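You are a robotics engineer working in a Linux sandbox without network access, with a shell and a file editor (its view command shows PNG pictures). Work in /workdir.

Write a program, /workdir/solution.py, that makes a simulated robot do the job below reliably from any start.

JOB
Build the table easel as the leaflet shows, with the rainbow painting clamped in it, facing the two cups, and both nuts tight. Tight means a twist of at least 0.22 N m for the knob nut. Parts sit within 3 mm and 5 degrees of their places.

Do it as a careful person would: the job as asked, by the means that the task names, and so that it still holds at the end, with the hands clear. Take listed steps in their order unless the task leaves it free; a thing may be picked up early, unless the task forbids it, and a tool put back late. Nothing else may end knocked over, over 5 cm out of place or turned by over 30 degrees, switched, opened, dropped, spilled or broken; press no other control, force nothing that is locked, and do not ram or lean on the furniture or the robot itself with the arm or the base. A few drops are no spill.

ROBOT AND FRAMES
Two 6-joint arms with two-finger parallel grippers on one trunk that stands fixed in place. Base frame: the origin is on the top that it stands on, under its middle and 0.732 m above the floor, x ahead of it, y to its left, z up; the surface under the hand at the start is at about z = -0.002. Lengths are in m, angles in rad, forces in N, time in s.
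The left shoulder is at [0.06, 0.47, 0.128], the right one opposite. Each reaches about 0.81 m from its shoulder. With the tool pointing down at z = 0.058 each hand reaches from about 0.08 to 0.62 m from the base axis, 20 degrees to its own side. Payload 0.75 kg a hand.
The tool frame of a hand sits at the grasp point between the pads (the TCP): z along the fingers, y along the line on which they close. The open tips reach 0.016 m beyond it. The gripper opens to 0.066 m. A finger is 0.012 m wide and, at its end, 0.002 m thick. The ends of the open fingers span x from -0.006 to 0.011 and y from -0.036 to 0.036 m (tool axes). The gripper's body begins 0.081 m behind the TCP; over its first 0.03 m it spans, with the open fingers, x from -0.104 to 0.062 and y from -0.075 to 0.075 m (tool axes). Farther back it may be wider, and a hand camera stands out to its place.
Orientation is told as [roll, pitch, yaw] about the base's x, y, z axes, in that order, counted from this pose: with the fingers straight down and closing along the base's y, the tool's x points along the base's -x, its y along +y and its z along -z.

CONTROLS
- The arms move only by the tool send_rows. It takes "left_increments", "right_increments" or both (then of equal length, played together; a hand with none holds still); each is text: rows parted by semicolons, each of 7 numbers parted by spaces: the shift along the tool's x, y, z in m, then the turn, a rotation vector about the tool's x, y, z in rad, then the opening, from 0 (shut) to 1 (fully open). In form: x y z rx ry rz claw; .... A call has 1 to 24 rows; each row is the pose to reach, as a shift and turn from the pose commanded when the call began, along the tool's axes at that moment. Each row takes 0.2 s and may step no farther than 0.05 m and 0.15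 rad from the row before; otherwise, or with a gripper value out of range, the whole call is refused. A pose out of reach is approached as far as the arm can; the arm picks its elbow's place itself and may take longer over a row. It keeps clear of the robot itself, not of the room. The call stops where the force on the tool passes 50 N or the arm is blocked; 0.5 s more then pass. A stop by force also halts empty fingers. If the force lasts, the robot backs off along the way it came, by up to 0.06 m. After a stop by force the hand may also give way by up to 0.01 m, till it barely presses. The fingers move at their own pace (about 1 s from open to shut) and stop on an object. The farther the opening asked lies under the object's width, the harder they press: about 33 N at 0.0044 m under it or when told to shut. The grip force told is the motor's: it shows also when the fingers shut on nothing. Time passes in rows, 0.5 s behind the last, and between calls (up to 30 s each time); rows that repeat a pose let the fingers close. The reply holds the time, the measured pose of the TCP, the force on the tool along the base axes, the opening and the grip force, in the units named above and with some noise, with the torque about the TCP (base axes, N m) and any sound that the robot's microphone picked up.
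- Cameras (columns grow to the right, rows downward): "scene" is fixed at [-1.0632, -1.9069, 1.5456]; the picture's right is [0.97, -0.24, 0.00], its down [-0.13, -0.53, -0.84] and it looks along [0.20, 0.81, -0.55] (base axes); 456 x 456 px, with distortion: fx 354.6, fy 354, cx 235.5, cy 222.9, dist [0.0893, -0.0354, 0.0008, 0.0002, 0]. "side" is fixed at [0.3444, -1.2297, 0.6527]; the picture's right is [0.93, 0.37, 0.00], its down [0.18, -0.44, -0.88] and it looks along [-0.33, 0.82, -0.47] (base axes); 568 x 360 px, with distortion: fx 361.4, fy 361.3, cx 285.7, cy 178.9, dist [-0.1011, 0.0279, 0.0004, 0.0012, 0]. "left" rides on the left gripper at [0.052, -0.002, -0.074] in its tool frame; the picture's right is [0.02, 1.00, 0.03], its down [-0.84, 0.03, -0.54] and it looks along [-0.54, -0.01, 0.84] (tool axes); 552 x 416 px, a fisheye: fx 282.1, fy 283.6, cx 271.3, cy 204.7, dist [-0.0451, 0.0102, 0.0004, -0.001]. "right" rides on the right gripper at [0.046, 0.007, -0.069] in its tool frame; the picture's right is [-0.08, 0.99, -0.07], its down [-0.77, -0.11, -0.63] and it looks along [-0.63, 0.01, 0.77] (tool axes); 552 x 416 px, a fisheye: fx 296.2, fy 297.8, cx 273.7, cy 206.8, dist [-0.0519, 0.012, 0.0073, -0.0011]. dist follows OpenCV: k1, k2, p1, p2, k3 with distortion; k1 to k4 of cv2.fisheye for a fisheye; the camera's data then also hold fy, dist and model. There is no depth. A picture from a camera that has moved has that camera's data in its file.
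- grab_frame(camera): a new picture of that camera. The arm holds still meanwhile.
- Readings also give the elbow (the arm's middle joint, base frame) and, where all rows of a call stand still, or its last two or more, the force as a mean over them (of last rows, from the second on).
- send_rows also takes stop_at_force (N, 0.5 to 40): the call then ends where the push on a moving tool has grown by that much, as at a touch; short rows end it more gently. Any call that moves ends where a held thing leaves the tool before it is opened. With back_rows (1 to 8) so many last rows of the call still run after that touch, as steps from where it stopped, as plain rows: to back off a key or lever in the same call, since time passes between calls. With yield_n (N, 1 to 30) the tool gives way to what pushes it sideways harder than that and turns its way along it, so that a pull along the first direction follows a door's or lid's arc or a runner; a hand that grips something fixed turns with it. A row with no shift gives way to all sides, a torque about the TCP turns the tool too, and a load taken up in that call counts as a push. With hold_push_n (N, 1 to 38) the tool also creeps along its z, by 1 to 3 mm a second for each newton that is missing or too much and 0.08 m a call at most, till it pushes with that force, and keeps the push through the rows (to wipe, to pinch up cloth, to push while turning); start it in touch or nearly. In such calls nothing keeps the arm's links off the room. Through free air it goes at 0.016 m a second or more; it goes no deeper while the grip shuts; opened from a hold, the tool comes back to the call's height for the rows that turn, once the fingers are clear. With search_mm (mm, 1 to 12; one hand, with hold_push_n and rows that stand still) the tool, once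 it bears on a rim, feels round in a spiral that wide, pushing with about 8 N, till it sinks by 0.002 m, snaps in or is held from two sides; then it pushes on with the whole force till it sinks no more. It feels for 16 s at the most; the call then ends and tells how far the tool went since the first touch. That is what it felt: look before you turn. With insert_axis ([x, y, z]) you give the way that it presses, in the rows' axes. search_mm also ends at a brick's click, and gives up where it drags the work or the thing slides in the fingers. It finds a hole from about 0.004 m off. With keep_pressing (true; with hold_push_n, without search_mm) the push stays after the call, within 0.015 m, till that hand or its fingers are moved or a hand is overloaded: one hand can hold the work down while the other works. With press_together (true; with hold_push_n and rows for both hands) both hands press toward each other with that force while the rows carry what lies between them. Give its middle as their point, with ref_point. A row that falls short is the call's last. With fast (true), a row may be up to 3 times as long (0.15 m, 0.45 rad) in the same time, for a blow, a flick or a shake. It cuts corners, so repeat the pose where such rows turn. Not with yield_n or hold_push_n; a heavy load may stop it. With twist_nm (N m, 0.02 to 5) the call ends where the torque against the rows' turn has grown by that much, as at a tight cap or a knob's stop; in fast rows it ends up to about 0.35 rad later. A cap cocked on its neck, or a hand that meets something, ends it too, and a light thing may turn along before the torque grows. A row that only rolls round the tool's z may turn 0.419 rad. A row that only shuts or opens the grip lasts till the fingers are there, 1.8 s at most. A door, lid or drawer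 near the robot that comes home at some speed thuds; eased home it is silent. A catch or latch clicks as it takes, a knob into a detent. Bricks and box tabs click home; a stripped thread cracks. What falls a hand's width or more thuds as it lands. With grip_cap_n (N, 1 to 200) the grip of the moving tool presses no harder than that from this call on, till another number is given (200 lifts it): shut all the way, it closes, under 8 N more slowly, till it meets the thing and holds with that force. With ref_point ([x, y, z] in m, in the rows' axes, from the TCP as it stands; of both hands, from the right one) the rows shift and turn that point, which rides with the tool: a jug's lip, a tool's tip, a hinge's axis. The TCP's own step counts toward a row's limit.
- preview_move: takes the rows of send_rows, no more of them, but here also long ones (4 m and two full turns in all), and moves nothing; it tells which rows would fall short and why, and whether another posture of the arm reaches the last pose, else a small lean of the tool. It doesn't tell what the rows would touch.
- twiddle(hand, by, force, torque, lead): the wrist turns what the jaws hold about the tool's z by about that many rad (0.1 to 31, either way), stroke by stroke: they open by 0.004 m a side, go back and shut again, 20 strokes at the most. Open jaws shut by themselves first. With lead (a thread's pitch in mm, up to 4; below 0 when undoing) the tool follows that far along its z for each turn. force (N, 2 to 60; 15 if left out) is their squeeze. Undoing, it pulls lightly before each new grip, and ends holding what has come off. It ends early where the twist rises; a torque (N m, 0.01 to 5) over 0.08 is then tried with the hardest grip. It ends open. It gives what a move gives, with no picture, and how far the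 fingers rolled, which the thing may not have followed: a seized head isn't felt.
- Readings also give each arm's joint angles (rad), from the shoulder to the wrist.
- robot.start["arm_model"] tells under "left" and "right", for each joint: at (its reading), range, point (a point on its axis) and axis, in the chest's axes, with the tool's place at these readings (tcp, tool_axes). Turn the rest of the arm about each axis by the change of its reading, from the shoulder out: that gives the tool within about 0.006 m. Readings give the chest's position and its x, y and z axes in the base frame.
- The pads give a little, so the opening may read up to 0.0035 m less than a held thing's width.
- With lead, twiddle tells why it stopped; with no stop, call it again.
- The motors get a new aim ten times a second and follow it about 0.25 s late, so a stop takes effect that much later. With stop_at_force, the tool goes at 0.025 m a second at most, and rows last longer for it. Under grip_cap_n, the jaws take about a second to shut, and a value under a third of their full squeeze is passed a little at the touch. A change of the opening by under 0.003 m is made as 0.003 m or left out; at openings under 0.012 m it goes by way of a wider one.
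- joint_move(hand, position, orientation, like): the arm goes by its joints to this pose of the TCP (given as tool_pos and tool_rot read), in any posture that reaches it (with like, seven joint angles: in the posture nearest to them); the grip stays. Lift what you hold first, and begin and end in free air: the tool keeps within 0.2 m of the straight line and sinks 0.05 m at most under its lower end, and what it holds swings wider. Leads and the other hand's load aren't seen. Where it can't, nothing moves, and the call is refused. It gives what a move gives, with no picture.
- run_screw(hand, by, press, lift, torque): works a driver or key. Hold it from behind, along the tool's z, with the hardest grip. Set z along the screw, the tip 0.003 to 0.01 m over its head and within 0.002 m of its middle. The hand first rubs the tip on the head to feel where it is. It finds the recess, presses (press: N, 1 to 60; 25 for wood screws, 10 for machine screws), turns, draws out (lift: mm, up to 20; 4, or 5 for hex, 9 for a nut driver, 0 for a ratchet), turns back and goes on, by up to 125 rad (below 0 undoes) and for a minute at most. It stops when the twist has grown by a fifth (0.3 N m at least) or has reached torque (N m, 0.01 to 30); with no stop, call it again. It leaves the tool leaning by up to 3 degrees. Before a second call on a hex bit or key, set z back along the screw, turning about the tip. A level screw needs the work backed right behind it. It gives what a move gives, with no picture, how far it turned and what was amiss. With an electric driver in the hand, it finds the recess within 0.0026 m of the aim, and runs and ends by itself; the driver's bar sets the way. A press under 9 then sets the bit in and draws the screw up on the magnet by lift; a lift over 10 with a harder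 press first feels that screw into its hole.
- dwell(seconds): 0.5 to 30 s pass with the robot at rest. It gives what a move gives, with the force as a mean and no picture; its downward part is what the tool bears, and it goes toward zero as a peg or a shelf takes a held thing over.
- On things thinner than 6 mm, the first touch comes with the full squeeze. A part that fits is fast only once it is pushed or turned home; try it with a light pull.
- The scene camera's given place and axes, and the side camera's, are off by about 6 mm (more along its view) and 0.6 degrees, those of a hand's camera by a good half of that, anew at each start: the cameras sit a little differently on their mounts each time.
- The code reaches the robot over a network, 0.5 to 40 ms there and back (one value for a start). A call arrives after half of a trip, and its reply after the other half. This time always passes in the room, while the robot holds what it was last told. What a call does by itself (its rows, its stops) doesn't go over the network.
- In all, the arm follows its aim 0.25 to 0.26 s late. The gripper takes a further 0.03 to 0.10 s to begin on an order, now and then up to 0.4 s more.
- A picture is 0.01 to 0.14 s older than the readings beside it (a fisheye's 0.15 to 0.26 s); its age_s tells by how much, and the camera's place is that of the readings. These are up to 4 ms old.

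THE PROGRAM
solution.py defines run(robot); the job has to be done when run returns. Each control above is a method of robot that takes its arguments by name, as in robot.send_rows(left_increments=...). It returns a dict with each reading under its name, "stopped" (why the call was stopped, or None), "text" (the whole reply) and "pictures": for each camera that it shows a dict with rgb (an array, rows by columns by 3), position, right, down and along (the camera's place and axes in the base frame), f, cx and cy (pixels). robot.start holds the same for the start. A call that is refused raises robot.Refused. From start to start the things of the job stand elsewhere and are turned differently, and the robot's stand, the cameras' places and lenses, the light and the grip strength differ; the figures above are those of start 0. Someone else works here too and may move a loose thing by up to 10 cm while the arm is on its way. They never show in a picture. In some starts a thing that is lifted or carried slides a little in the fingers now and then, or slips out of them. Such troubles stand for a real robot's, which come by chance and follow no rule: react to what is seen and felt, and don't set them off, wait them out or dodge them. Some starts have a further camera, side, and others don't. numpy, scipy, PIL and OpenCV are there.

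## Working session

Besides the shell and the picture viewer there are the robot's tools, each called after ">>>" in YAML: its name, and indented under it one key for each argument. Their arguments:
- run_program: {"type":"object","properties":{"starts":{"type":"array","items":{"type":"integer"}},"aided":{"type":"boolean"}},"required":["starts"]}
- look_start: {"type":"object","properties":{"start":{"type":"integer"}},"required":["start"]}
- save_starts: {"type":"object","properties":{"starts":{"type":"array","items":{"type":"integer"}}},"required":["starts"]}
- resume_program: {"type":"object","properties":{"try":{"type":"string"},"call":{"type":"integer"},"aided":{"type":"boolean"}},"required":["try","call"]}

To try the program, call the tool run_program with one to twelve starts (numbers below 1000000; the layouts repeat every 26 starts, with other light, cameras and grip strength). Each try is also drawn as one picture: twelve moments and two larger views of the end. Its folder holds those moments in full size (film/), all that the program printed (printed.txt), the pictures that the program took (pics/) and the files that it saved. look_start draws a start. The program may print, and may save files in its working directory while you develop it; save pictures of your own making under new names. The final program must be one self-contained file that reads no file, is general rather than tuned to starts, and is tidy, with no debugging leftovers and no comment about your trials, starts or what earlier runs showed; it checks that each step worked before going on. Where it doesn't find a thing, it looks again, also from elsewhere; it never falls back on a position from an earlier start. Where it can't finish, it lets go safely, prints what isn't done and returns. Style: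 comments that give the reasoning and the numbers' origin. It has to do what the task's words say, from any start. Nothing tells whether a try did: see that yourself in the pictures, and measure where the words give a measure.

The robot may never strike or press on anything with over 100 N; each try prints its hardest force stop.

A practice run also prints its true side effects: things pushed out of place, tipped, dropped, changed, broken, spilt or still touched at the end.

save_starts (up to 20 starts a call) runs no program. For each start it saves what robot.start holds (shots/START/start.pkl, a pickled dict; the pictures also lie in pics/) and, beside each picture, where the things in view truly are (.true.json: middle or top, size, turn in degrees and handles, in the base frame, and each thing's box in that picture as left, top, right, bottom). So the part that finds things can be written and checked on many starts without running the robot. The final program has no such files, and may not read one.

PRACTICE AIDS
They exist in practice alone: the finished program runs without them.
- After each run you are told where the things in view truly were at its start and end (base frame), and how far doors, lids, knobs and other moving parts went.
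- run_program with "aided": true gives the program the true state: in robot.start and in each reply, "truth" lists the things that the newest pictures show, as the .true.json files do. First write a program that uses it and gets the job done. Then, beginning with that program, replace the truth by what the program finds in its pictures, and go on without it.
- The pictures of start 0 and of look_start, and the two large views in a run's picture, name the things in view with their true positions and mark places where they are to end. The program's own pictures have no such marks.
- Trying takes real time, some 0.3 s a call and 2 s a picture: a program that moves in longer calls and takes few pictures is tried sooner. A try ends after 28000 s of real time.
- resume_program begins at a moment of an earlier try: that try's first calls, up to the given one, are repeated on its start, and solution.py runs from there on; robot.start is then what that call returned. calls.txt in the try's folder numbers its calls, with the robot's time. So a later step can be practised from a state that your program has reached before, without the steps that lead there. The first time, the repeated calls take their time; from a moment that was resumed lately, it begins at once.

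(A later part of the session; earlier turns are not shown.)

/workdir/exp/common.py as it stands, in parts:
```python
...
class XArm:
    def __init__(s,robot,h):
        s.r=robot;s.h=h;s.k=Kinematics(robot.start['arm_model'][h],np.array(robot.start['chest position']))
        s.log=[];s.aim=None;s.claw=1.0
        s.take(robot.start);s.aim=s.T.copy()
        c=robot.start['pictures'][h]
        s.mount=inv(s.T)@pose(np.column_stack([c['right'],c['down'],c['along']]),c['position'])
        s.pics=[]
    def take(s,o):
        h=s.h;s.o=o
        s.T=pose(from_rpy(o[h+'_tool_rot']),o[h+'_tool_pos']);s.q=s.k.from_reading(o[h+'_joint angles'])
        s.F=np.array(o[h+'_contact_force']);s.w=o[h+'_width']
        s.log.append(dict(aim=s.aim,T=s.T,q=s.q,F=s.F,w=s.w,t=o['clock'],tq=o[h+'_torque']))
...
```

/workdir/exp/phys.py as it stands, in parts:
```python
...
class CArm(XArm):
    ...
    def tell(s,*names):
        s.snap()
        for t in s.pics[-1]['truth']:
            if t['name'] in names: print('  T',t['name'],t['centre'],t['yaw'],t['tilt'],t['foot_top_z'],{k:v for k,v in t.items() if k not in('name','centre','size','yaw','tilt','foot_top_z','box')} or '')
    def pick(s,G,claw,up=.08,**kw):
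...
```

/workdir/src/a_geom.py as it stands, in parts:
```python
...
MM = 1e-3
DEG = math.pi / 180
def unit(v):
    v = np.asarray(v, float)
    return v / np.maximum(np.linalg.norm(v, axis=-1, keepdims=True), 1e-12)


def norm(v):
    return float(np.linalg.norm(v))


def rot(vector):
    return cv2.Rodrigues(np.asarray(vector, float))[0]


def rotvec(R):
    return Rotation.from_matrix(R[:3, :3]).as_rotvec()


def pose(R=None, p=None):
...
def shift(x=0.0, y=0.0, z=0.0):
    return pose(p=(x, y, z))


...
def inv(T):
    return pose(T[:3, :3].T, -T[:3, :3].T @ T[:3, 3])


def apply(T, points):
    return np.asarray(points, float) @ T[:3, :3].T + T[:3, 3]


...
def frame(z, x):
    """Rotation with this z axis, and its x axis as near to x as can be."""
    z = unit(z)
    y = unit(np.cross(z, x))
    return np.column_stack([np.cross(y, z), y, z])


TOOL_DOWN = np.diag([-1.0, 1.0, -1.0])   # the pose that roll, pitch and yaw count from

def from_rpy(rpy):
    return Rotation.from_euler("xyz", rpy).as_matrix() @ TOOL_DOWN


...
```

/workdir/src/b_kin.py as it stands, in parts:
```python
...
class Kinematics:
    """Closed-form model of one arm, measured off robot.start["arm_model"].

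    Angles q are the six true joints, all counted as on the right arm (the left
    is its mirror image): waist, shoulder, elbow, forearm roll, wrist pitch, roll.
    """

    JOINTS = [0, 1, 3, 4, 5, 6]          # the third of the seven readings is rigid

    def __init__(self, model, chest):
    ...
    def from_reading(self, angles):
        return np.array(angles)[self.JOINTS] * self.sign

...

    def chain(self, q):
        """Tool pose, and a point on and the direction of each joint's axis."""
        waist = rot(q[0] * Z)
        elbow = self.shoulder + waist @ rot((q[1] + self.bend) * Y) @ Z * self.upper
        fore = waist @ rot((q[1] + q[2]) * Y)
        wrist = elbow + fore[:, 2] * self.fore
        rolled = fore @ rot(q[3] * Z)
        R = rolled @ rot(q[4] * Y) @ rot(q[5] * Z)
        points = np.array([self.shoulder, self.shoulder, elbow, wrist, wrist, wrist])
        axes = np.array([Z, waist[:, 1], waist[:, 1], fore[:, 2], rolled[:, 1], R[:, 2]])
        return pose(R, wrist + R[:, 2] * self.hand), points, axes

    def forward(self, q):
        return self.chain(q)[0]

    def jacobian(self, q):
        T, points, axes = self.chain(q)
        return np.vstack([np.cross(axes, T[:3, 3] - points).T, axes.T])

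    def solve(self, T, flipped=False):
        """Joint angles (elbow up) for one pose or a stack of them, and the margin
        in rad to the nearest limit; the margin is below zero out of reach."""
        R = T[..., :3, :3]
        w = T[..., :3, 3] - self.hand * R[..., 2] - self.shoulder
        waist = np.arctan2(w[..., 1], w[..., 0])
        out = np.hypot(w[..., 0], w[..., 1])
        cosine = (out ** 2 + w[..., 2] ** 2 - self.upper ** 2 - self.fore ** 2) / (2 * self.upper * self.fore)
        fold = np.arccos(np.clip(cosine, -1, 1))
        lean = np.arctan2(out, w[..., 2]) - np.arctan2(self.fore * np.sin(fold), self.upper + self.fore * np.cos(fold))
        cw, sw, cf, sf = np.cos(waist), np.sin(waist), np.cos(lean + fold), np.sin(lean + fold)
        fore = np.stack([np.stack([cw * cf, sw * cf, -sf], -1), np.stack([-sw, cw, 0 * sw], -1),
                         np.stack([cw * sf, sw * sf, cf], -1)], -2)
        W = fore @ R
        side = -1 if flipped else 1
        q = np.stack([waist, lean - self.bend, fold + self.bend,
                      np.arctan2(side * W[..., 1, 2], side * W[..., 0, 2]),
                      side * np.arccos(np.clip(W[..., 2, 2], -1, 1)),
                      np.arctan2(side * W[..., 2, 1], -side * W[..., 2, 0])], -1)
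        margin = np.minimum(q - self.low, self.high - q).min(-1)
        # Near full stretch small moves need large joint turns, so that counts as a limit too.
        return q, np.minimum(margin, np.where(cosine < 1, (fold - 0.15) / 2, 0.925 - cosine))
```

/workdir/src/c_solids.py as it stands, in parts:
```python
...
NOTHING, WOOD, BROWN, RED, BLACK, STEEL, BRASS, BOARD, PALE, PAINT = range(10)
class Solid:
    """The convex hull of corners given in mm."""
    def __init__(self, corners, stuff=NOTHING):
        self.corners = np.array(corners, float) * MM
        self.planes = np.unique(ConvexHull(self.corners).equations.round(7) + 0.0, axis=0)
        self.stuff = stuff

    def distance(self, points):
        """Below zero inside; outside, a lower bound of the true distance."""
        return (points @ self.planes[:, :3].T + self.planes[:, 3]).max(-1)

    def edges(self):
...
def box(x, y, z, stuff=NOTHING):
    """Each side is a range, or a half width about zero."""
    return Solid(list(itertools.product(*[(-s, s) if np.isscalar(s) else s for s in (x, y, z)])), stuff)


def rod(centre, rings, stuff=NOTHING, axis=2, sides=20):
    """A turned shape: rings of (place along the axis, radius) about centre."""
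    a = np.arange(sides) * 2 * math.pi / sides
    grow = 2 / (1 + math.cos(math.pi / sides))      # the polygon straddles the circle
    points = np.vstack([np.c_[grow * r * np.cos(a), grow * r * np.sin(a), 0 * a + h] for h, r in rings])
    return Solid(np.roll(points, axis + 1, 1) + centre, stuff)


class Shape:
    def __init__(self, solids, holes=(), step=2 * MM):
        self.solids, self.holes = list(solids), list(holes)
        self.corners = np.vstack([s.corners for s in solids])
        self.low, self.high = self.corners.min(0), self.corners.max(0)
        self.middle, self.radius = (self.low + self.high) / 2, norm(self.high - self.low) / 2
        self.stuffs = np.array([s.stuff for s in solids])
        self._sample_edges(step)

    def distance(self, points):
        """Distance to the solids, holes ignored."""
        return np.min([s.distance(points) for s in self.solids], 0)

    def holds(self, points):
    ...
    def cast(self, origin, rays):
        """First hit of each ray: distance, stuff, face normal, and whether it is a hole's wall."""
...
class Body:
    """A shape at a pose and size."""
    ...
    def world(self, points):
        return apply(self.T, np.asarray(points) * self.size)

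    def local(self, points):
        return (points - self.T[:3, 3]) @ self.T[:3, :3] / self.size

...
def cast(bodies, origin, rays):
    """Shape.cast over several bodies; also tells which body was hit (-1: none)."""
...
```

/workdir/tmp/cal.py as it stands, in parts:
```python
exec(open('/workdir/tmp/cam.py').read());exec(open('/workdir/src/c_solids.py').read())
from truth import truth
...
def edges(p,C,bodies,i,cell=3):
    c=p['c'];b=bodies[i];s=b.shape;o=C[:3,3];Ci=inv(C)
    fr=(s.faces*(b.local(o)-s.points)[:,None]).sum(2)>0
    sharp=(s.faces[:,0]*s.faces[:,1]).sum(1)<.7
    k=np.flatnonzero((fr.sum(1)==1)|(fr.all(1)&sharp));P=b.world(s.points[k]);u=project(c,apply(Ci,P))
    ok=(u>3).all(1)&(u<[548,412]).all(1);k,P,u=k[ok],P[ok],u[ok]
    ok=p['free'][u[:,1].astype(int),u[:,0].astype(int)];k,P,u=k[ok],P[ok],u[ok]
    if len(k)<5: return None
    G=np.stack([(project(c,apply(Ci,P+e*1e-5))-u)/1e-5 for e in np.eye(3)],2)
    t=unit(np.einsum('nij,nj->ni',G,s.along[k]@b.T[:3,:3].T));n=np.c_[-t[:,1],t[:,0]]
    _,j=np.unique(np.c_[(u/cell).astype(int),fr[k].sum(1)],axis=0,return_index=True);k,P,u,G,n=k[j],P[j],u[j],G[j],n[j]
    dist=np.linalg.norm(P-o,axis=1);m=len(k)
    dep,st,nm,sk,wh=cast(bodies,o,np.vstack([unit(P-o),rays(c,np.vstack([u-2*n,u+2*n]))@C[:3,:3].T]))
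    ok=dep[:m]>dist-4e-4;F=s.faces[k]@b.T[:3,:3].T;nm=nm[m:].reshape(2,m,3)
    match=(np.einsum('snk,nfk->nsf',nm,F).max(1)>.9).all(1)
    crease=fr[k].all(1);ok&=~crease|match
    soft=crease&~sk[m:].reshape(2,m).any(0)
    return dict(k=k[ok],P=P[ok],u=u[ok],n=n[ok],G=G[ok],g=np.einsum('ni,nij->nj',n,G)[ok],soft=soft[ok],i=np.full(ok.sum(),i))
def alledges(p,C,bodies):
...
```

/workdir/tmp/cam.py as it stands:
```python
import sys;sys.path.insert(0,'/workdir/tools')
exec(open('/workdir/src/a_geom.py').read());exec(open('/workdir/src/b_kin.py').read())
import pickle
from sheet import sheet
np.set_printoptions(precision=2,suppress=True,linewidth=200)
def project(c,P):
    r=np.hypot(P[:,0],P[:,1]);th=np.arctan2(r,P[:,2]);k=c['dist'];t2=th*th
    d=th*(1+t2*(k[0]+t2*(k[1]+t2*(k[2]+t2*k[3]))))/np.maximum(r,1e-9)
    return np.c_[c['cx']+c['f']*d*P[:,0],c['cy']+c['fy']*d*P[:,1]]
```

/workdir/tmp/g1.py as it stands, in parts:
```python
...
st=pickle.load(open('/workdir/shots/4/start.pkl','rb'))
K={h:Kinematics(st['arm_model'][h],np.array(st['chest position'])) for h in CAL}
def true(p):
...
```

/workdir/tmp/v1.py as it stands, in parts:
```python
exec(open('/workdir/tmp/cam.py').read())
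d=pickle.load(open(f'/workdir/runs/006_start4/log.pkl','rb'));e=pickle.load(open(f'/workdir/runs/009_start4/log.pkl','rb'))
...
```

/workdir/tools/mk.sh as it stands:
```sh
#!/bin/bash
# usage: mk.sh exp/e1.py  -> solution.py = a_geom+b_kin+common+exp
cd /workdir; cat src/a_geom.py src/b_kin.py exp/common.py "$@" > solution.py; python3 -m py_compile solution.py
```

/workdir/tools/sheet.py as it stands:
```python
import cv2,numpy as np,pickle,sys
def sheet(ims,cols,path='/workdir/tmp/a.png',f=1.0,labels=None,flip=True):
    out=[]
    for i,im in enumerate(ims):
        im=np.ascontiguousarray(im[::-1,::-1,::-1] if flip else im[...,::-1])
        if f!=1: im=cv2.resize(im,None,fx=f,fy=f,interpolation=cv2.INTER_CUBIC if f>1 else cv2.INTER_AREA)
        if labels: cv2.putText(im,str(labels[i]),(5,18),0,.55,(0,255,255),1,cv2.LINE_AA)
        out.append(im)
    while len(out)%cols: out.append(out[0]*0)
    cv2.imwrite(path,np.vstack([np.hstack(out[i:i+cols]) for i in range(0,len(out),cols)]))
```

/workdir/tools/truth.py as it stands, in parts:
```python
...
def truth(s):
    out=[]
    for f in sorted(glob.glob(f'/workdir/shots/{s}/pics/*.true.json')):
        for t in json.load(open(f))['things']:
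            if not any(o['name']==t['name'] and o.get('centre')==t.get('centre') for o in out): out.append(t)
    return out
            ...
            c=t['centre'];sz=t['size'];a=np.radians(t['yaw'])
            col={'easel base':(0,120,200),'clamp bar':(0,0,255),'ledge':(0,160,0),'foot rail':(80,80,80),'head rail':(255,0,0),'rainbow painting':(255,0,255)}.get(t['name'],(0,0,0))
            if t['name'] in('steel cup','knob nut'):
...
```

View /workdir/tmp/a.png

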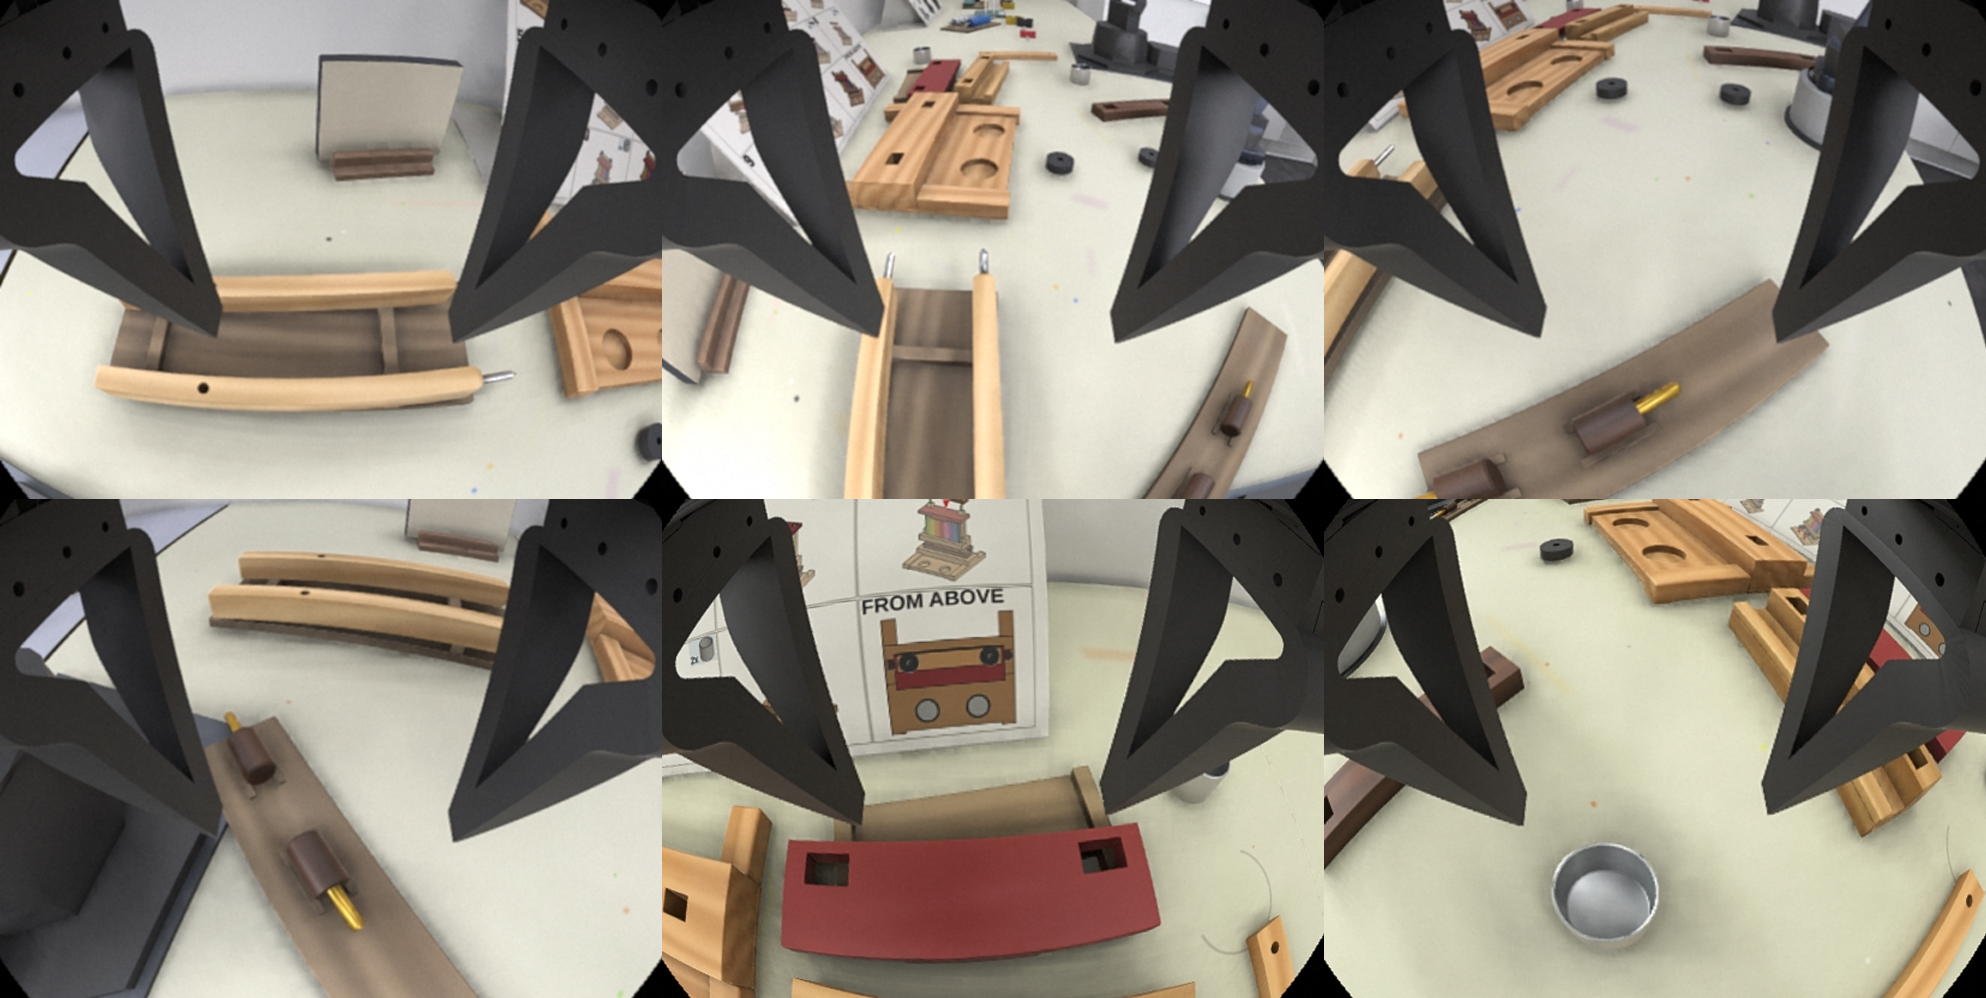

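```bash
cd /workdir && rm -f tmp/P4.pkl && python3 - <<'EOF'
s=open('src/a_geom.py').read()
s=s.replace('''def rotvec(R):''','''def rots(vectors):
    return Rotation.from_rotvec(vectors).as_matrix()


def rotvec(R):''')
s=s.replace('''TOOL_DOWN = np''','''def twists(T):
    """6 x 6: small shifts and turns along T's own axes, as twists about the origin."""
    R = T[:3, :3]
    return np.block([[R, np.cross(T[:3, 3], R.T).T], [0 * R, R]])


def spread(mm, degrees, at=np.eye(4)):
    """Covariance of a pose that is this unsure along and about the axes of a frame."""
    J = twists(at) * np.r_[np.ones(3) * mm * MM, np.ones(3) * degrees * DEG]
    return J @ J.T


TOOL_DOWN = np''')
open('src/a_geom.py','w').write(s)

s=open('src/b_kin.py').read()
a=s.index('    def chain(');b=s.index('    def solve(')
s=s[:a]+'''    def chain(self, q):
        """Tool pose, elbow, wrist and the six axes, for one posture or a stack of them."""
        def about(axis, angle):
            return rots(np.multiply.outer(angle, axis))

        q = np.asarray(q).T
        waist = about(Z, q[0])
        elbow = self.shoulder + waist @ about(Y, q[1] + self.bend) @ Z * self.upper
        fore = waist @ about(Y, q[1] + q[2])
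        wrist = elbow + fore @ Z * self.fore
        rolled = fore @ about(Z, q[3])
        R = rolled @ about(Y, q[4]) @ about(Z, q[5])
        T = np.zeros(R.shape[:-2] + (4, 4))
        T[..., :3, :3], T[..., :3, 3], T[..., 3, 3] = R, wrist + R @ Z * self.hand, 1
        return T, elbow, wrist, [waist @ Z, waist @ Y, waist @ Y, fore @ Z, rolled @ Y, R @ Z]

    def forward(self, q):
        return self.chain(q)[0]

    def joint_twists(self, q):
        """6 x 6: what a small turn of each joint does, as a twist about the origin."""
        _, elbow, wrist, axes = self.chain(q)
        points = [self.shoulder, self.shoulder, elbow, wrist, wrist, wrist]
        return np.c_[np.cross(points, axes), axes].T

'''+s[b:]
s=s.replace("def solve(self, T, flipped=False):","def solve(self, T):").replace("Joint angles (elbow up) for","Joint angles (elbow up, wrist bent forward) for")
s=s[:s.index("        side = -1 if")]+'''        q = np.stack([waist, lean - self.bend, fold + self.bend, np.arctan2(W[..., 1, 2], W[..., 0, 2]),
                      np.arccos(np.clip(W[..., 2, 2], -1, 1)), np.arctan2(W[..., 2, 1], -W[..., 2, 0])], -1)
        margin = np.minimum(q - self.low, self.high - q).min(-1)
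        # With the arm or the wrist nearly straight, small moves need large joint turns: limits too.
        margin = np.minimum(margin, (q[..., 4] - 0.15) / 2)
        return q, np.minimum(margin, np.where(cosine < 1, (fold - 0.15) / 2, 0.925 - cosine))
'''
import shutil;shutil.copy('src/b_kin.py','exp/old_kin.py')
open('src/b_kin.py','w').write(s)
for f in('tools/mk.sh','tmp/cam.py'):
    t=open(f).read().replace('src/b_kin.py','exp/old_kin.py');open(f,'w').write(t)

s=open('src/c_solids.py').read()
s=s.replace('''        self.stuff = stuff

    def distance(self, points):
        """Below zero inside; outside, a lower bound of the true distance."""
        return (points @ self.planes[:, :3].T + self.planes[:, 3]).max(-1)
''','''        self.low, self.high = self.corners.min(0), self.corners.max(0)
        self.stuff = stuff

    def distance(self, points):
        """Below zero inside; outside, a lower bound of the true distance."""
        beyond = np.linalg.norm(points - np.clip(points, self.low, self.high), axis=-1)
        planar = (points @ self.planes[:, :3].T + self.planes[:, 3]).max(-1)
        return np.where(beyond > 0, np.maximum(beyond, planar), planar)
''')
open('src/c_solids.py','w').write(s)
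EOF
cat > src/d_parts.py <<'EOF'


# ----------------------------------------------------------------------------
# The kit and the gripper. Sizes in mm, measured in close-up pictures; the whole
# kit is scaled by one factor that is estimated along with everything else.
# Easel axes: x along the rails, the cups toward -y, z up.
# ----------------------------------------------------------------------------

POSTS = (-62, 62)          # the uprights' places along every rail
BEAM_TOP, SOCKET_FLOOR = 36, 6
SHOULDER, STUD_TIP, PEG_HOLE = 225, 254, 69      # along an upright, from its foot
RECESSES, RECESS_FLOOR, TRAY_TOP = ((-40, -78), (40, -78)), 6, 14


def slots(half_x, half_y, z):
    return [box((x - half_x, x + half_x), half_y, z) for x in POSTS]


def tapered(rings, stuff):
    """A bar along z through rings of (z, half width in x, half width in y)."""
    return Solid([(a * x, b * y, z) for z, x, y in rings for a in (-1, 1) for b in (-1, 1)], stuff)


BASE = Shape([box(100, 30, (0, BEAM_TOP), WOOD), box(78.5, (-108, -30), (0, TRAY_TOP), WOOD),
              box((-100, -78.5), (-112, 70), (0, 20), WOOD), box((78.5, 100), (-112, 70), (0, 20), WOOD)],
             slots(10.4, 7.4, (SOCKET_FLOOR, BEAM_TOP))
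             + [rod((x, y, 0), [(RECESS_FLOOR, 19), (TRAY_TOP, 19)], sides=32) for x, y in RECESSES])
UPRIGHT = Shape([tapered([(0, 8, 5), (2, 10, 7), (SHOULDER - 5, 10, 7), (SHOULDER, 7, 4.5)], WOOD),
                 rod(0, [(SHOULDER, 2.9), (STUD_TIP - 3, 2.9), (STUD_TIP, 0.8)], STEEL)],
                [rod((0, 0, PEG_HOLE), [(-10, 3), (10, 3)], axis=0)])
FOOT_RAIL = Shape([box(84, 16, 8, BROWN)], slots(10.9, 7.9, 8))
PEG = Shape([rod(0, [(-24, 8), (0, 8)], BROWN), rod(0, [(0, 2.4), (17, 2.4), (19, 1.3)], BRASS)])
LEDGE = Shape([box(84, (-11, 14), (0, 32), WOOD), box(84, (-40, -11), (0, 14), WOOD),
               box(84, (-40, -29), (14, 21), WOOD)], slots(10.5, 7.5, (0, 32)))
PAINTING = Shape([box(63.5, 8, 51, BLACK)])
CLAMP_BAR = Shape([box(84, (-40, 14), (0, 12), RED), box(48, (-40, -32), (-10, 0), RED)], slots(11, 8, (0, 12)))
HEAD_RAIL = Shape([box(80, 13, 6, WOOD)], [rod((x, 0, 0), [(-6, 4.3), (6, 4.3)]) for x in POSTS])
NUT = Shape([rod(0, [(-7, 15.1), (7, 15.1)], BLACK, sides=36)], [rod(0, [(-7, 3.2), (7, 3.2)])])
CUP = Shape([rod(0, [(0, 18), (30, 18)], STEEL, sides=36)], [rod(0, [(2, 16.8), (30, 16.8)], sides=36)])

# A finger as rings of (z, x from, x to, y from, y to) in tool axes, y counted from its pad.
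FINGER = np.array([(16, -1, 10.5, -0.5, 2), (-20, -14.5, 17, 3, 18), (-45, -24, 28, 5, 28),
                   (-73, -30, 24, 7, 31)]) * MM
FINGER_EDGES = np.array([[(10, 0, 15.3), (-0.5, 0, 15.3)], [(-0.5, 0, 15.3), (-26.2, 7.1, -55)],
                         [(19.6, 21.5, -34), (10, -0.3, 15.3)]]) * MM    # its outline as its camera sees it
PAD = np.array([4, 0, 9]) * MM       # the fingers toe in, so they touch near their tips

# The same and the rest of the hand as balls (x, y, z, radius), for keeping clear of things.
FINGER_BALLS = np.array([(0.5, 1.3, 14.5, 1.5), (8.5, 1.3, 14.5, 1.5), (-1, 3, 9, 2.6), (8.5, 3, 9, 2.6),
                         (-3, 5, 2, 4), (8, 5, 2, 4), (-6, 8, -8, 6), (8.5, 8, -8, 6), (-9, 11, -20, 8.5),
                         (9, 11, -20, 8.5), (-13, 15, -36, 11.5), (12, 15, -36, 11.5),
                         (-13, 19, -56, 14), (13, 19, -56, 14)]) * MM
HAND_BALLS = np.array([(x, y, -86, 16) for x in (-9, 9) for y in np.linspace(-64, 64, 8)]
                      + [(0, 0, -116, 26), (0, 0, -150, 32), (0, 0, -188, 37), (-34, 0, -100, 16),
                         (-42, 0, -124, 18), (-68, 0, -122, 20), (32, 0, -85, 7)]
                      + [(x, y, z, 15) for x, z in ((-76, -116), (-98, -109), (-102, -127)) for y in (-11, 11)]) * MM
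EOF
cat > src/e_belief.py <<'EOF'


# ----------------------------------------------------------------------------
# What is known: one Kalman filter over the arms' errors, the kit's size and all poses.
# Its frame is the base frame, levelled and lowered so that z = 0 is the table's top.
# ----------------------------------------------------------------------------

class Belief:
    def __init__(self):
        self.cov, self.members = np.zeros((0, 0)), []
        self.stand = Numbers(self, [0, 0, 6 * MM, 0.002, 0.002, 0])     # "up to about 1 cm higher or lower"
        self.growth = Numbers(self, [0.045])                            # sizes differ "by some percent"
        self.things, self.fixed = [], []

    @property
    def size(self):
        return 1 + self.growth.value[0]

    def enrol(self, member, n):
        member.index = len(self.cov) + np.arange(n)
        self.cov = np.pad(self.cov, (0, n))
        self.members.append(member)

    def loosen(self, member, cov, keep=1.0):
        """Add doubt about a member; with keep = 0 all that was known of it goes first."""
        self.cov[:, member.index] *= keep
        self.cov[member.index] *= np.reshape(keep, (-1, 1))
        self.cov[np.ix_(member.index, member.index)] += cov

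    def row(self, *terms):
        """A Jacobian over the whole state from (member, block) pairs."""
        J = np.zeros((len(terms[0][1]), len(self.cov)))
        for member, block in terms:
            J[:, member.index] += block
        return J

    def learn(self, A, information, pull):
        """Kalman update by a measurement of A x, given in information form."""
        across = self.cov @ A.T
        gain = across @ np.linalg.inv(np.eye(len(A)) + information @ A @ across)
        self.cov = self.cov - gain @ information @ across.T
        self.cov = (self.cov + self.cov.T) / 2
        step = gain @ pull
        for member in self.members:
            member.correct(step[member.index])

    def save(self):
        return self.cov.copy(), [member.value.copy() for member in self.members]

    def restore(self, saved):
        self.cov = saved[0].copy()
        for member, value in zip(self.members, saved[1]):
            member.value = value.copy()

    def bodies(self, but=()):
        return self.fixed + [thing.body for thing in self.things if thing.known and thing not in but]


class Numbers:
    def __init__(self, belief, sigma):
        self.sigma, self.value = np.array(sigma, float), np.zeros(len(sigma))
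        belief.enrol(self, len(sigma))
        belief.loosen(self, np.diag(self.sigma ** 2))

    def correct(self, step):
        self.value = self.value + step

    @property
    def T(self):
        return small(self.value)


def small(step):
    return pose(rot(step[3:6]), step[:3])


class Thing:
    """A rigid thing. Its pose is kept against its parent: the table (None), a hand or the base."""

    def __init__(self, belief, name, shape, growth=None):
        self.belief, self.name, self.shape = belief, name, shape
        self.growth = growth or belief.growth
        self.parent, self.value, self.known = None, np.eye(4), False
        belief.enrol(self, 6)
        belief.things.append(self)

    def correct(self, step):
        self.value = self.value @ small(step)

    @property
    def T(self):
        return self.value if self.parent is None else self.parent.T @ self.value

    @property
    def body(self):
        return Body(self.shape, self.T, 1 + self.growth.value[0])

    def jacobian(self):
        J = self.belief.row((self, twists(self.T)))
        return J if self.parent is None else J + self.parent.jacobian()

    def put(self, T, cov, parent=None):
        """Start afresh at this pose; cov is in the thing's own axes."""
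        self.parent, self.known = parent, True
        self.value = T if parent is None else inv(parent.T) @ T
        self.belief.loosen(self, cov, keep=0)

    def level(self, T=None):
        """A frame at the thing's middle with the table's axes, told in the thing's own."""
        return pose((self.T if T is None else T)[:3, :3].T, self.shape.middle)

    def may_have_slid(self, mm, degrees):
        self.belief.loosen(self, spread((mm, mm, 0), (0, 0, degrees), self.level()))


class ArmModel:
    """Where an arm truly is, given what its motors read."""

    def __init__(self, belief, start, side):
        self.belief, self.side = belief, side
        self.kin = Kinematics(start["arm_model"][side], np.array(start["chest position"]))
        # Most of the "2 to 6 degrees" is a steady offset of each joint, largest at the wrist.
        self.offset = Numbers(belief, [0.025, 0.02, 0.02, 0.06, 0.04, 0.07])
        self.sag = Numbers(belief, [0, 0.02, 0.03, 0.03, 0.03, 0])       # rad per m of lever under gravity
        self.foot = Numbers(belief, [1.5 * MM] * 3 + [0.004, 0.004, 0])
        self.bracket = Numbers(belief, [3 * MM] * 3 + [0.004] * 3)
        self.drift = Numbers(belief, [0.001] * 3 + [0.002] * 3)          # the rest; it changes with posture
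        self.tick = Numbers(belief, [0.0006] * 6)                        # readings come in steps of 0.0015 rad
        self.q = self.assumed = self.kin.from_reading(start[side + "_joint angles"])
        self.width = start[side + "_width"]
        camera = start["pictures"][side]
        axes = Rotation.from_matrix(np.column_stack([camera["right"], camera["down"], camera["along"]]))
        read = pose(from_rpy(start[side + "_tool_rot"]), start[side + "_tool_pos"])
        self.told_mount = inv(read) @ pose(axes.as_matrix(), camera["position"])

    @property
    def mount(self):
        return self.told_mount @ self.bracket.T

    @property
    def root(self):
        shoulder = shift(*self.kin.shoulder)
        return self.belief.stand.T @ shoulder @ self.foot.T @ inv(shoulder)

    def levers(self, q):
        """Each joint's lever to a weight in the hand."""
        J = self.kin.joint_twists(q)
        return -J[2] - np.cross(J[3:].T, apply(self.kin.forward(q), -0.1 * Z))[:, 2]

    def error(self, q):
        return self.offset.value + self.sag.value * self.levers(q) + self.drift.value + self.tick.value

    def true_pose(self, q):
        return self.root @ self.kin.forward(q + self.error(q))

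    @property
    def T(self):
        return self.true_pose(self.q)

    @property
    def posture(self):
        return self.q + self.error(self.q)

    def postures(self, T):
        """True joint angles for true poses, and their margin to the limits."""
        return self.kin.solve(inv(self.root) @ T)

    def jacobian(self, q=None):
        q = self.q if q is None else q
        J = self.kin.joint_twists(q + self.error(q))
        return self.belief.row((self.belief.stand, np.eye(6)), (self.foot, twists(shift(*self.kin.shoulder))),
                               (self.offset, J), (self.sag, J * self.levers(q)), (self.drift, J), (self.tick, J))

    def assume(self, q):
        """Forget as much of the passing errors as going to this reading changes."""
        for numbers, keep in ((self.tick, 1.0 * (abs(q - self.assumed) < 5e-4)),
                              (self.drift, math.exp(-norm(q - self.assumed) / 0.7))):
            numbers.value = numbers.value * keep
            self.belief.loosen(numbers, np.diag((1 - keep ** 2) * numbers.sigma ** 2), keep)
        self.assumed = q

    def hand_balls(self, width):
        finger = FINGER_BALLS + [0, width / 2, 0, 0]
        camera = np.r_[apply(self.mount, -0.009 * Z), 0.013]
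        return np.vstack([finger, finger * [1, -1, 1, 1], HAND_BALLS, camera])

    def balls(self, postures, width):
        """The whole arm as balls: centres for each true posture, and radii."""
        T, elbow, wrist, _ = self.kin.chain(np.atleast_2d(postures))
        hand = self.hand_balls(width)
        along = np.linspace(0, 0.9, 8)[:, None]
        centres = [hand[:, :3] @ T[:, :3, :3].transpose(0, 2, 1) + T[:, None, :3, 3]]
        centres += [elbow[:, None] + along * (end - elbow)[:, None] for end in (wrist, self.kin.shoulder)]
        return apply(self.root, np.concatenate(centres, 1)), np.r_[hand[:, 3], [0.038] * 8, [0.06] * 8]
EOF
cat > src/f_vision.py <<'EOF'


# ----------------------------------------------------------------------------
# Pictures, and fitting a shape's edges to them
# ----------------------------------------------------------------------------

def sample(image, pixels):
    flat = pixels.reshape(-1, pixels.shape[-2], 2).astype(np.float32)
    values = cv2.remap(image, flat, None, cv2.INTER_LINEAR, borderMode=cv2.BORDER_REPLICATE)
    return values.reshape(pixels.shape[:-1] + image.shape[2:])


def ramp(value, zero, one):
    return np.clip((value - zero) / (one - zero), 0, 1)


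class Picture:
    """One frame of a hand's fisheye camera."""

    def __init__(self, data, arm, other_balls):
        self.arm, self.q, self.width, self.other_balls = arm, arm.q, arm.width, other_balls
        self.rgb = np.asarray(data["rgb"], np.float32)
        self.focal, self.centre = np.array([data["f"], data["fy"]]), np.array([data["cx"], data["cy"]])
        self.bend = np.r_[np.asarray(data["dist"])[::-1], 1]
        self.limit = np.array(self.rgb.shape[1::-1]) - 1
        self.cache = {}

    def locate(self):
        """Bring the camera's pose up to date with all that has been learnt."""
        self.arm.assume(self.q)
        self.pose = self.arm.true_pose(self.q) @ self.arm.mount
        self.eye = self.pose[:3, 3]
        return self

    def lens(self, points):
        """Pixels of points given in the camera's axes."""
        off = np.maximum(np.hypot(points[..., 0], points[..., 1]), 1e-9)
        angle = np.minimum(np.arctan2(off, points[..., 2]), 1.5)
        return self.centre + self.focal * points[..., :2] * (angle * np.polyval(self.bend, angle ** 2) / off)[..., None]

    def project(self, points):
        return self.lens(apply(inv(self.pose), points))

    def rays(self, pixels):
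        flat = (pixels - self.centre) / self.focal
        angle = bent = np.maximum(np.linalg.norm(flat, axis=-1), 1e-9)
        for _ in range(5):
            angle = bent / np.polyval(self.bend, angle ** 2)
        return np.c_[flat * (np.sin(angle) / bent)[:, None], np.cos(angle)] @ self.pose[:3, :3].T

    def cell(self, pixels):
        whole = np.clip(pixels + 0.5, 0, self.limit).astype(int)
        return whole[..., 1], whole[..., 0]

    def cached(method):
        def once(self, *key):
            if (method, key) not in self.cache:
                self.cache[method, key] = method(self, *key)
            return self.cache[method, key]
        return once

    @cached
    def sight(self):
        """How far each pixel sees before the robot itself, or the lens's rim, is in the way."""
        depth = np.zeros(self.rgb.shape[:2], np.float32)
        cv2.circle(depth, self.centre.astype(int), int(RIM * self.focal[0]), 9, -1)
        depth[:3] = depth[-3:] = depth[:, :3] = depth[:, -3:] = 0
        centres, radii = self.other_balls
        far = np.linalg.norm(centres - self.eye, axis=1)
        arm = np.full_like(depth, 9)
        for i in np.argsort(-far):
            size = self.focal[0] * math.asin(min(1, radii[i] / far[i]))
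            cv2.circle(arm, self.project(centres[i]).astype(int), int(1.1 * size + 3), far[i] - radii[i], -1)
        steps = np.linspace(0, len(FINGER) - 1, 13)
        z, *sides = [np.interp(steps, np.arange(len(FINGER)), column) for column in FINGER.T]
        for sign in (-1, 1):
            rings = np.stack([np.c_[x, sign * (y + self.width / 2), z] for x in sides[:2] for y in sides[2:]], 1)
            pixels = self.lens(apply(inv(self.arm.mount), rings)).astype(np.int32)
            for i in range(len(steps) - 1):
                hull = cv2.convexHull(pixels[i:i + 2].reshape(-1, 2))
                cv2.fillConvexPoly(arm, hull, 0)
                cv2.polylines(arm, [hull], True, 0, 8)
        return np.minimum(depth, arm)

    def shows(self, points):
        return np.linalg.norm(points - self.eye, axis=-1) < self.sight()[self.cell(self.project(points))]

    @cached
    def tones(self):
        """Logs of brightness, red over green and green over blue, each against the bare table."""
        logs = np.log(cv2.GaussianBlur(self.rgb, (0, 0), 0.8) + 6) - self.arm.tint
        light = logs.max(2)
        light -= np.percentile(light[self.sight() > 1], 75) if (self.sight() > 1).any() else 0
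        return light, logs[..., 0] - logs[..., 1], logs[..., 1] - logs[..., 2]

    @cached
    def likeness(self, stuff):
        """0 to 1 for each pixel: could it show this material?"""
        return LOOKS[stuff](*self.tones()).astype(np.float32)

    @cached
    def edges(self):
        """Thinned edge pixels, and the direction across each."""
        smooth = cv2.GaussianBlur(16 * np.sqrt(self.rgb), (0, 0), 0.9)
        gx, gy = cv2.Sobel(smooth, -1, 1, 0), cv2.Sobel(smooth, -1, 0, 1)
        across = 0.5 * np.arctan2(2 * (gx * gy).sum(2), (gx * gx - gy * gy).sum(2))
        size = np.sqrt((gx * gx + gy * gy).sum(2))
        thin = cv2.Canny(*[(size * f(across)).astype(np.int16) for f in (np.cos, np.sin)], 22, 40, L2gradient=True)
        return thin > 0, across

    @cached
    def edge_distance(self, stuff):
        """For 12 directions: how far is the next edge that has this material on that side?"""
        thin, across = self.edges()
        pixels = np.argwhere(thin & (self.sight() > 0))[:, ::-1]
        across, maps = across[self.cell(pixels)], []
        for angle in np.arange(12) * math.pi / 6:
            beside = self.likeness(stuff)[self.cell(pixels + 2.2 * np.array([math.cos(angle), math.sin(angle)]))]
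            blank = np.ones(thin.shape, np.uint8)
            blank[self.cell(pixels[(abs(np.cos(across - angle)) > 0.88) & (beside > 0.3)])] = 0
            maps.append(np.minimum(4 * cv2.distanceTransform(blank, cv2.DIST_L2, 3), 255).astype(np.uint8))
        return np.array(maps)      # in quarter pixels


class Outline:
    """Points on those edges of a body that a picture should show."""

    def __init__(self, picture, body, others):
        self.picture, shape = picture, body.shape
        facing = (shape.faces * (body.local(picture.eye) - shape.points)[:, None]).sum(2) > 0
        crease = facing.all(1) & ((shape.faces[:, 0] * shape.faces[:, 1]).sum(1) < 0.6)
        k = np.flatnonzero((facing.sum(1) == 1) | crease)
        k = k[picture.shows(body.world(shape.points[k]))]
        cells = (picture.project(body.world(shape.points[k])) / 3).astype(int)     # one point in 3 pixels
        k = k[np.unique(cells @ [2000, 2] + crease[k], return_index=True)[1]]
        self.points, self.along, self.side = shape.points[k], shape.along[k], np.ones(len(k))
        self.place(body)
        to = body.world(self.points) - picture.eye
        far = np.linalg.norm(to, axis=1)
        rays = [unit(to)] + [picture.rays(self.pixels + step * self.normals) for step in (1.8, -1.8)]
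        depth, stuff, normal, sunk, which = [a.reshape(3, len(k), *a.shape[1:])
                                             for a in cast([body] + others, picture.eye, np.vstack(rays))]
        # Each normal is made to point at the body's own outer face. A crease counts only if both faces show.
        own = (which[1:] == 0) & (np.einsum("snk,nfk->snf", normal[1:], shape.faces[k] @ body.T[:3, :3].T).max(2) > 0.5)
        miss = np.where(own, abs(np.minimum(depth[1:], 9) - far) + sunk[1:] - 0.01 * crease[k] * normal[1:, :, 2], 9)
        inner = miss.argmin(0)
        keep = (depth[0] > far - 0.4 * MM) & np.where(crease[k], own.all(0), own.any(0))
        self.stuff = stuff[1 + inner, np.arange(len(k))][keep]
        # Where the same material lies on both sides an edge may well be too faint to find.
        self.faint = ((stuff[1] == stuff[2]) & (sunk[1] == sunk[2]))[keep] & (shape is not PAINTING)
        self.points, self.along, self.side = self.points[keep], self.along[keep], (1 - 2 * inner)[keep]
        self.place(body)

    def place(self, body):
        """Pixels, normals, and how a shift, turn or growth of the body moves each point along its normal."""
        view = inv(self.picture.pose) @ body.T
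        points = self.points * body.size
        self.pixels = self.picture.lens(apply(view, points))
        slope = np.stack([self.picture.lens(apply(view, points + 1e-5 * e)) - self.pixels for e in np.eye(3)], 2) / 1e-5
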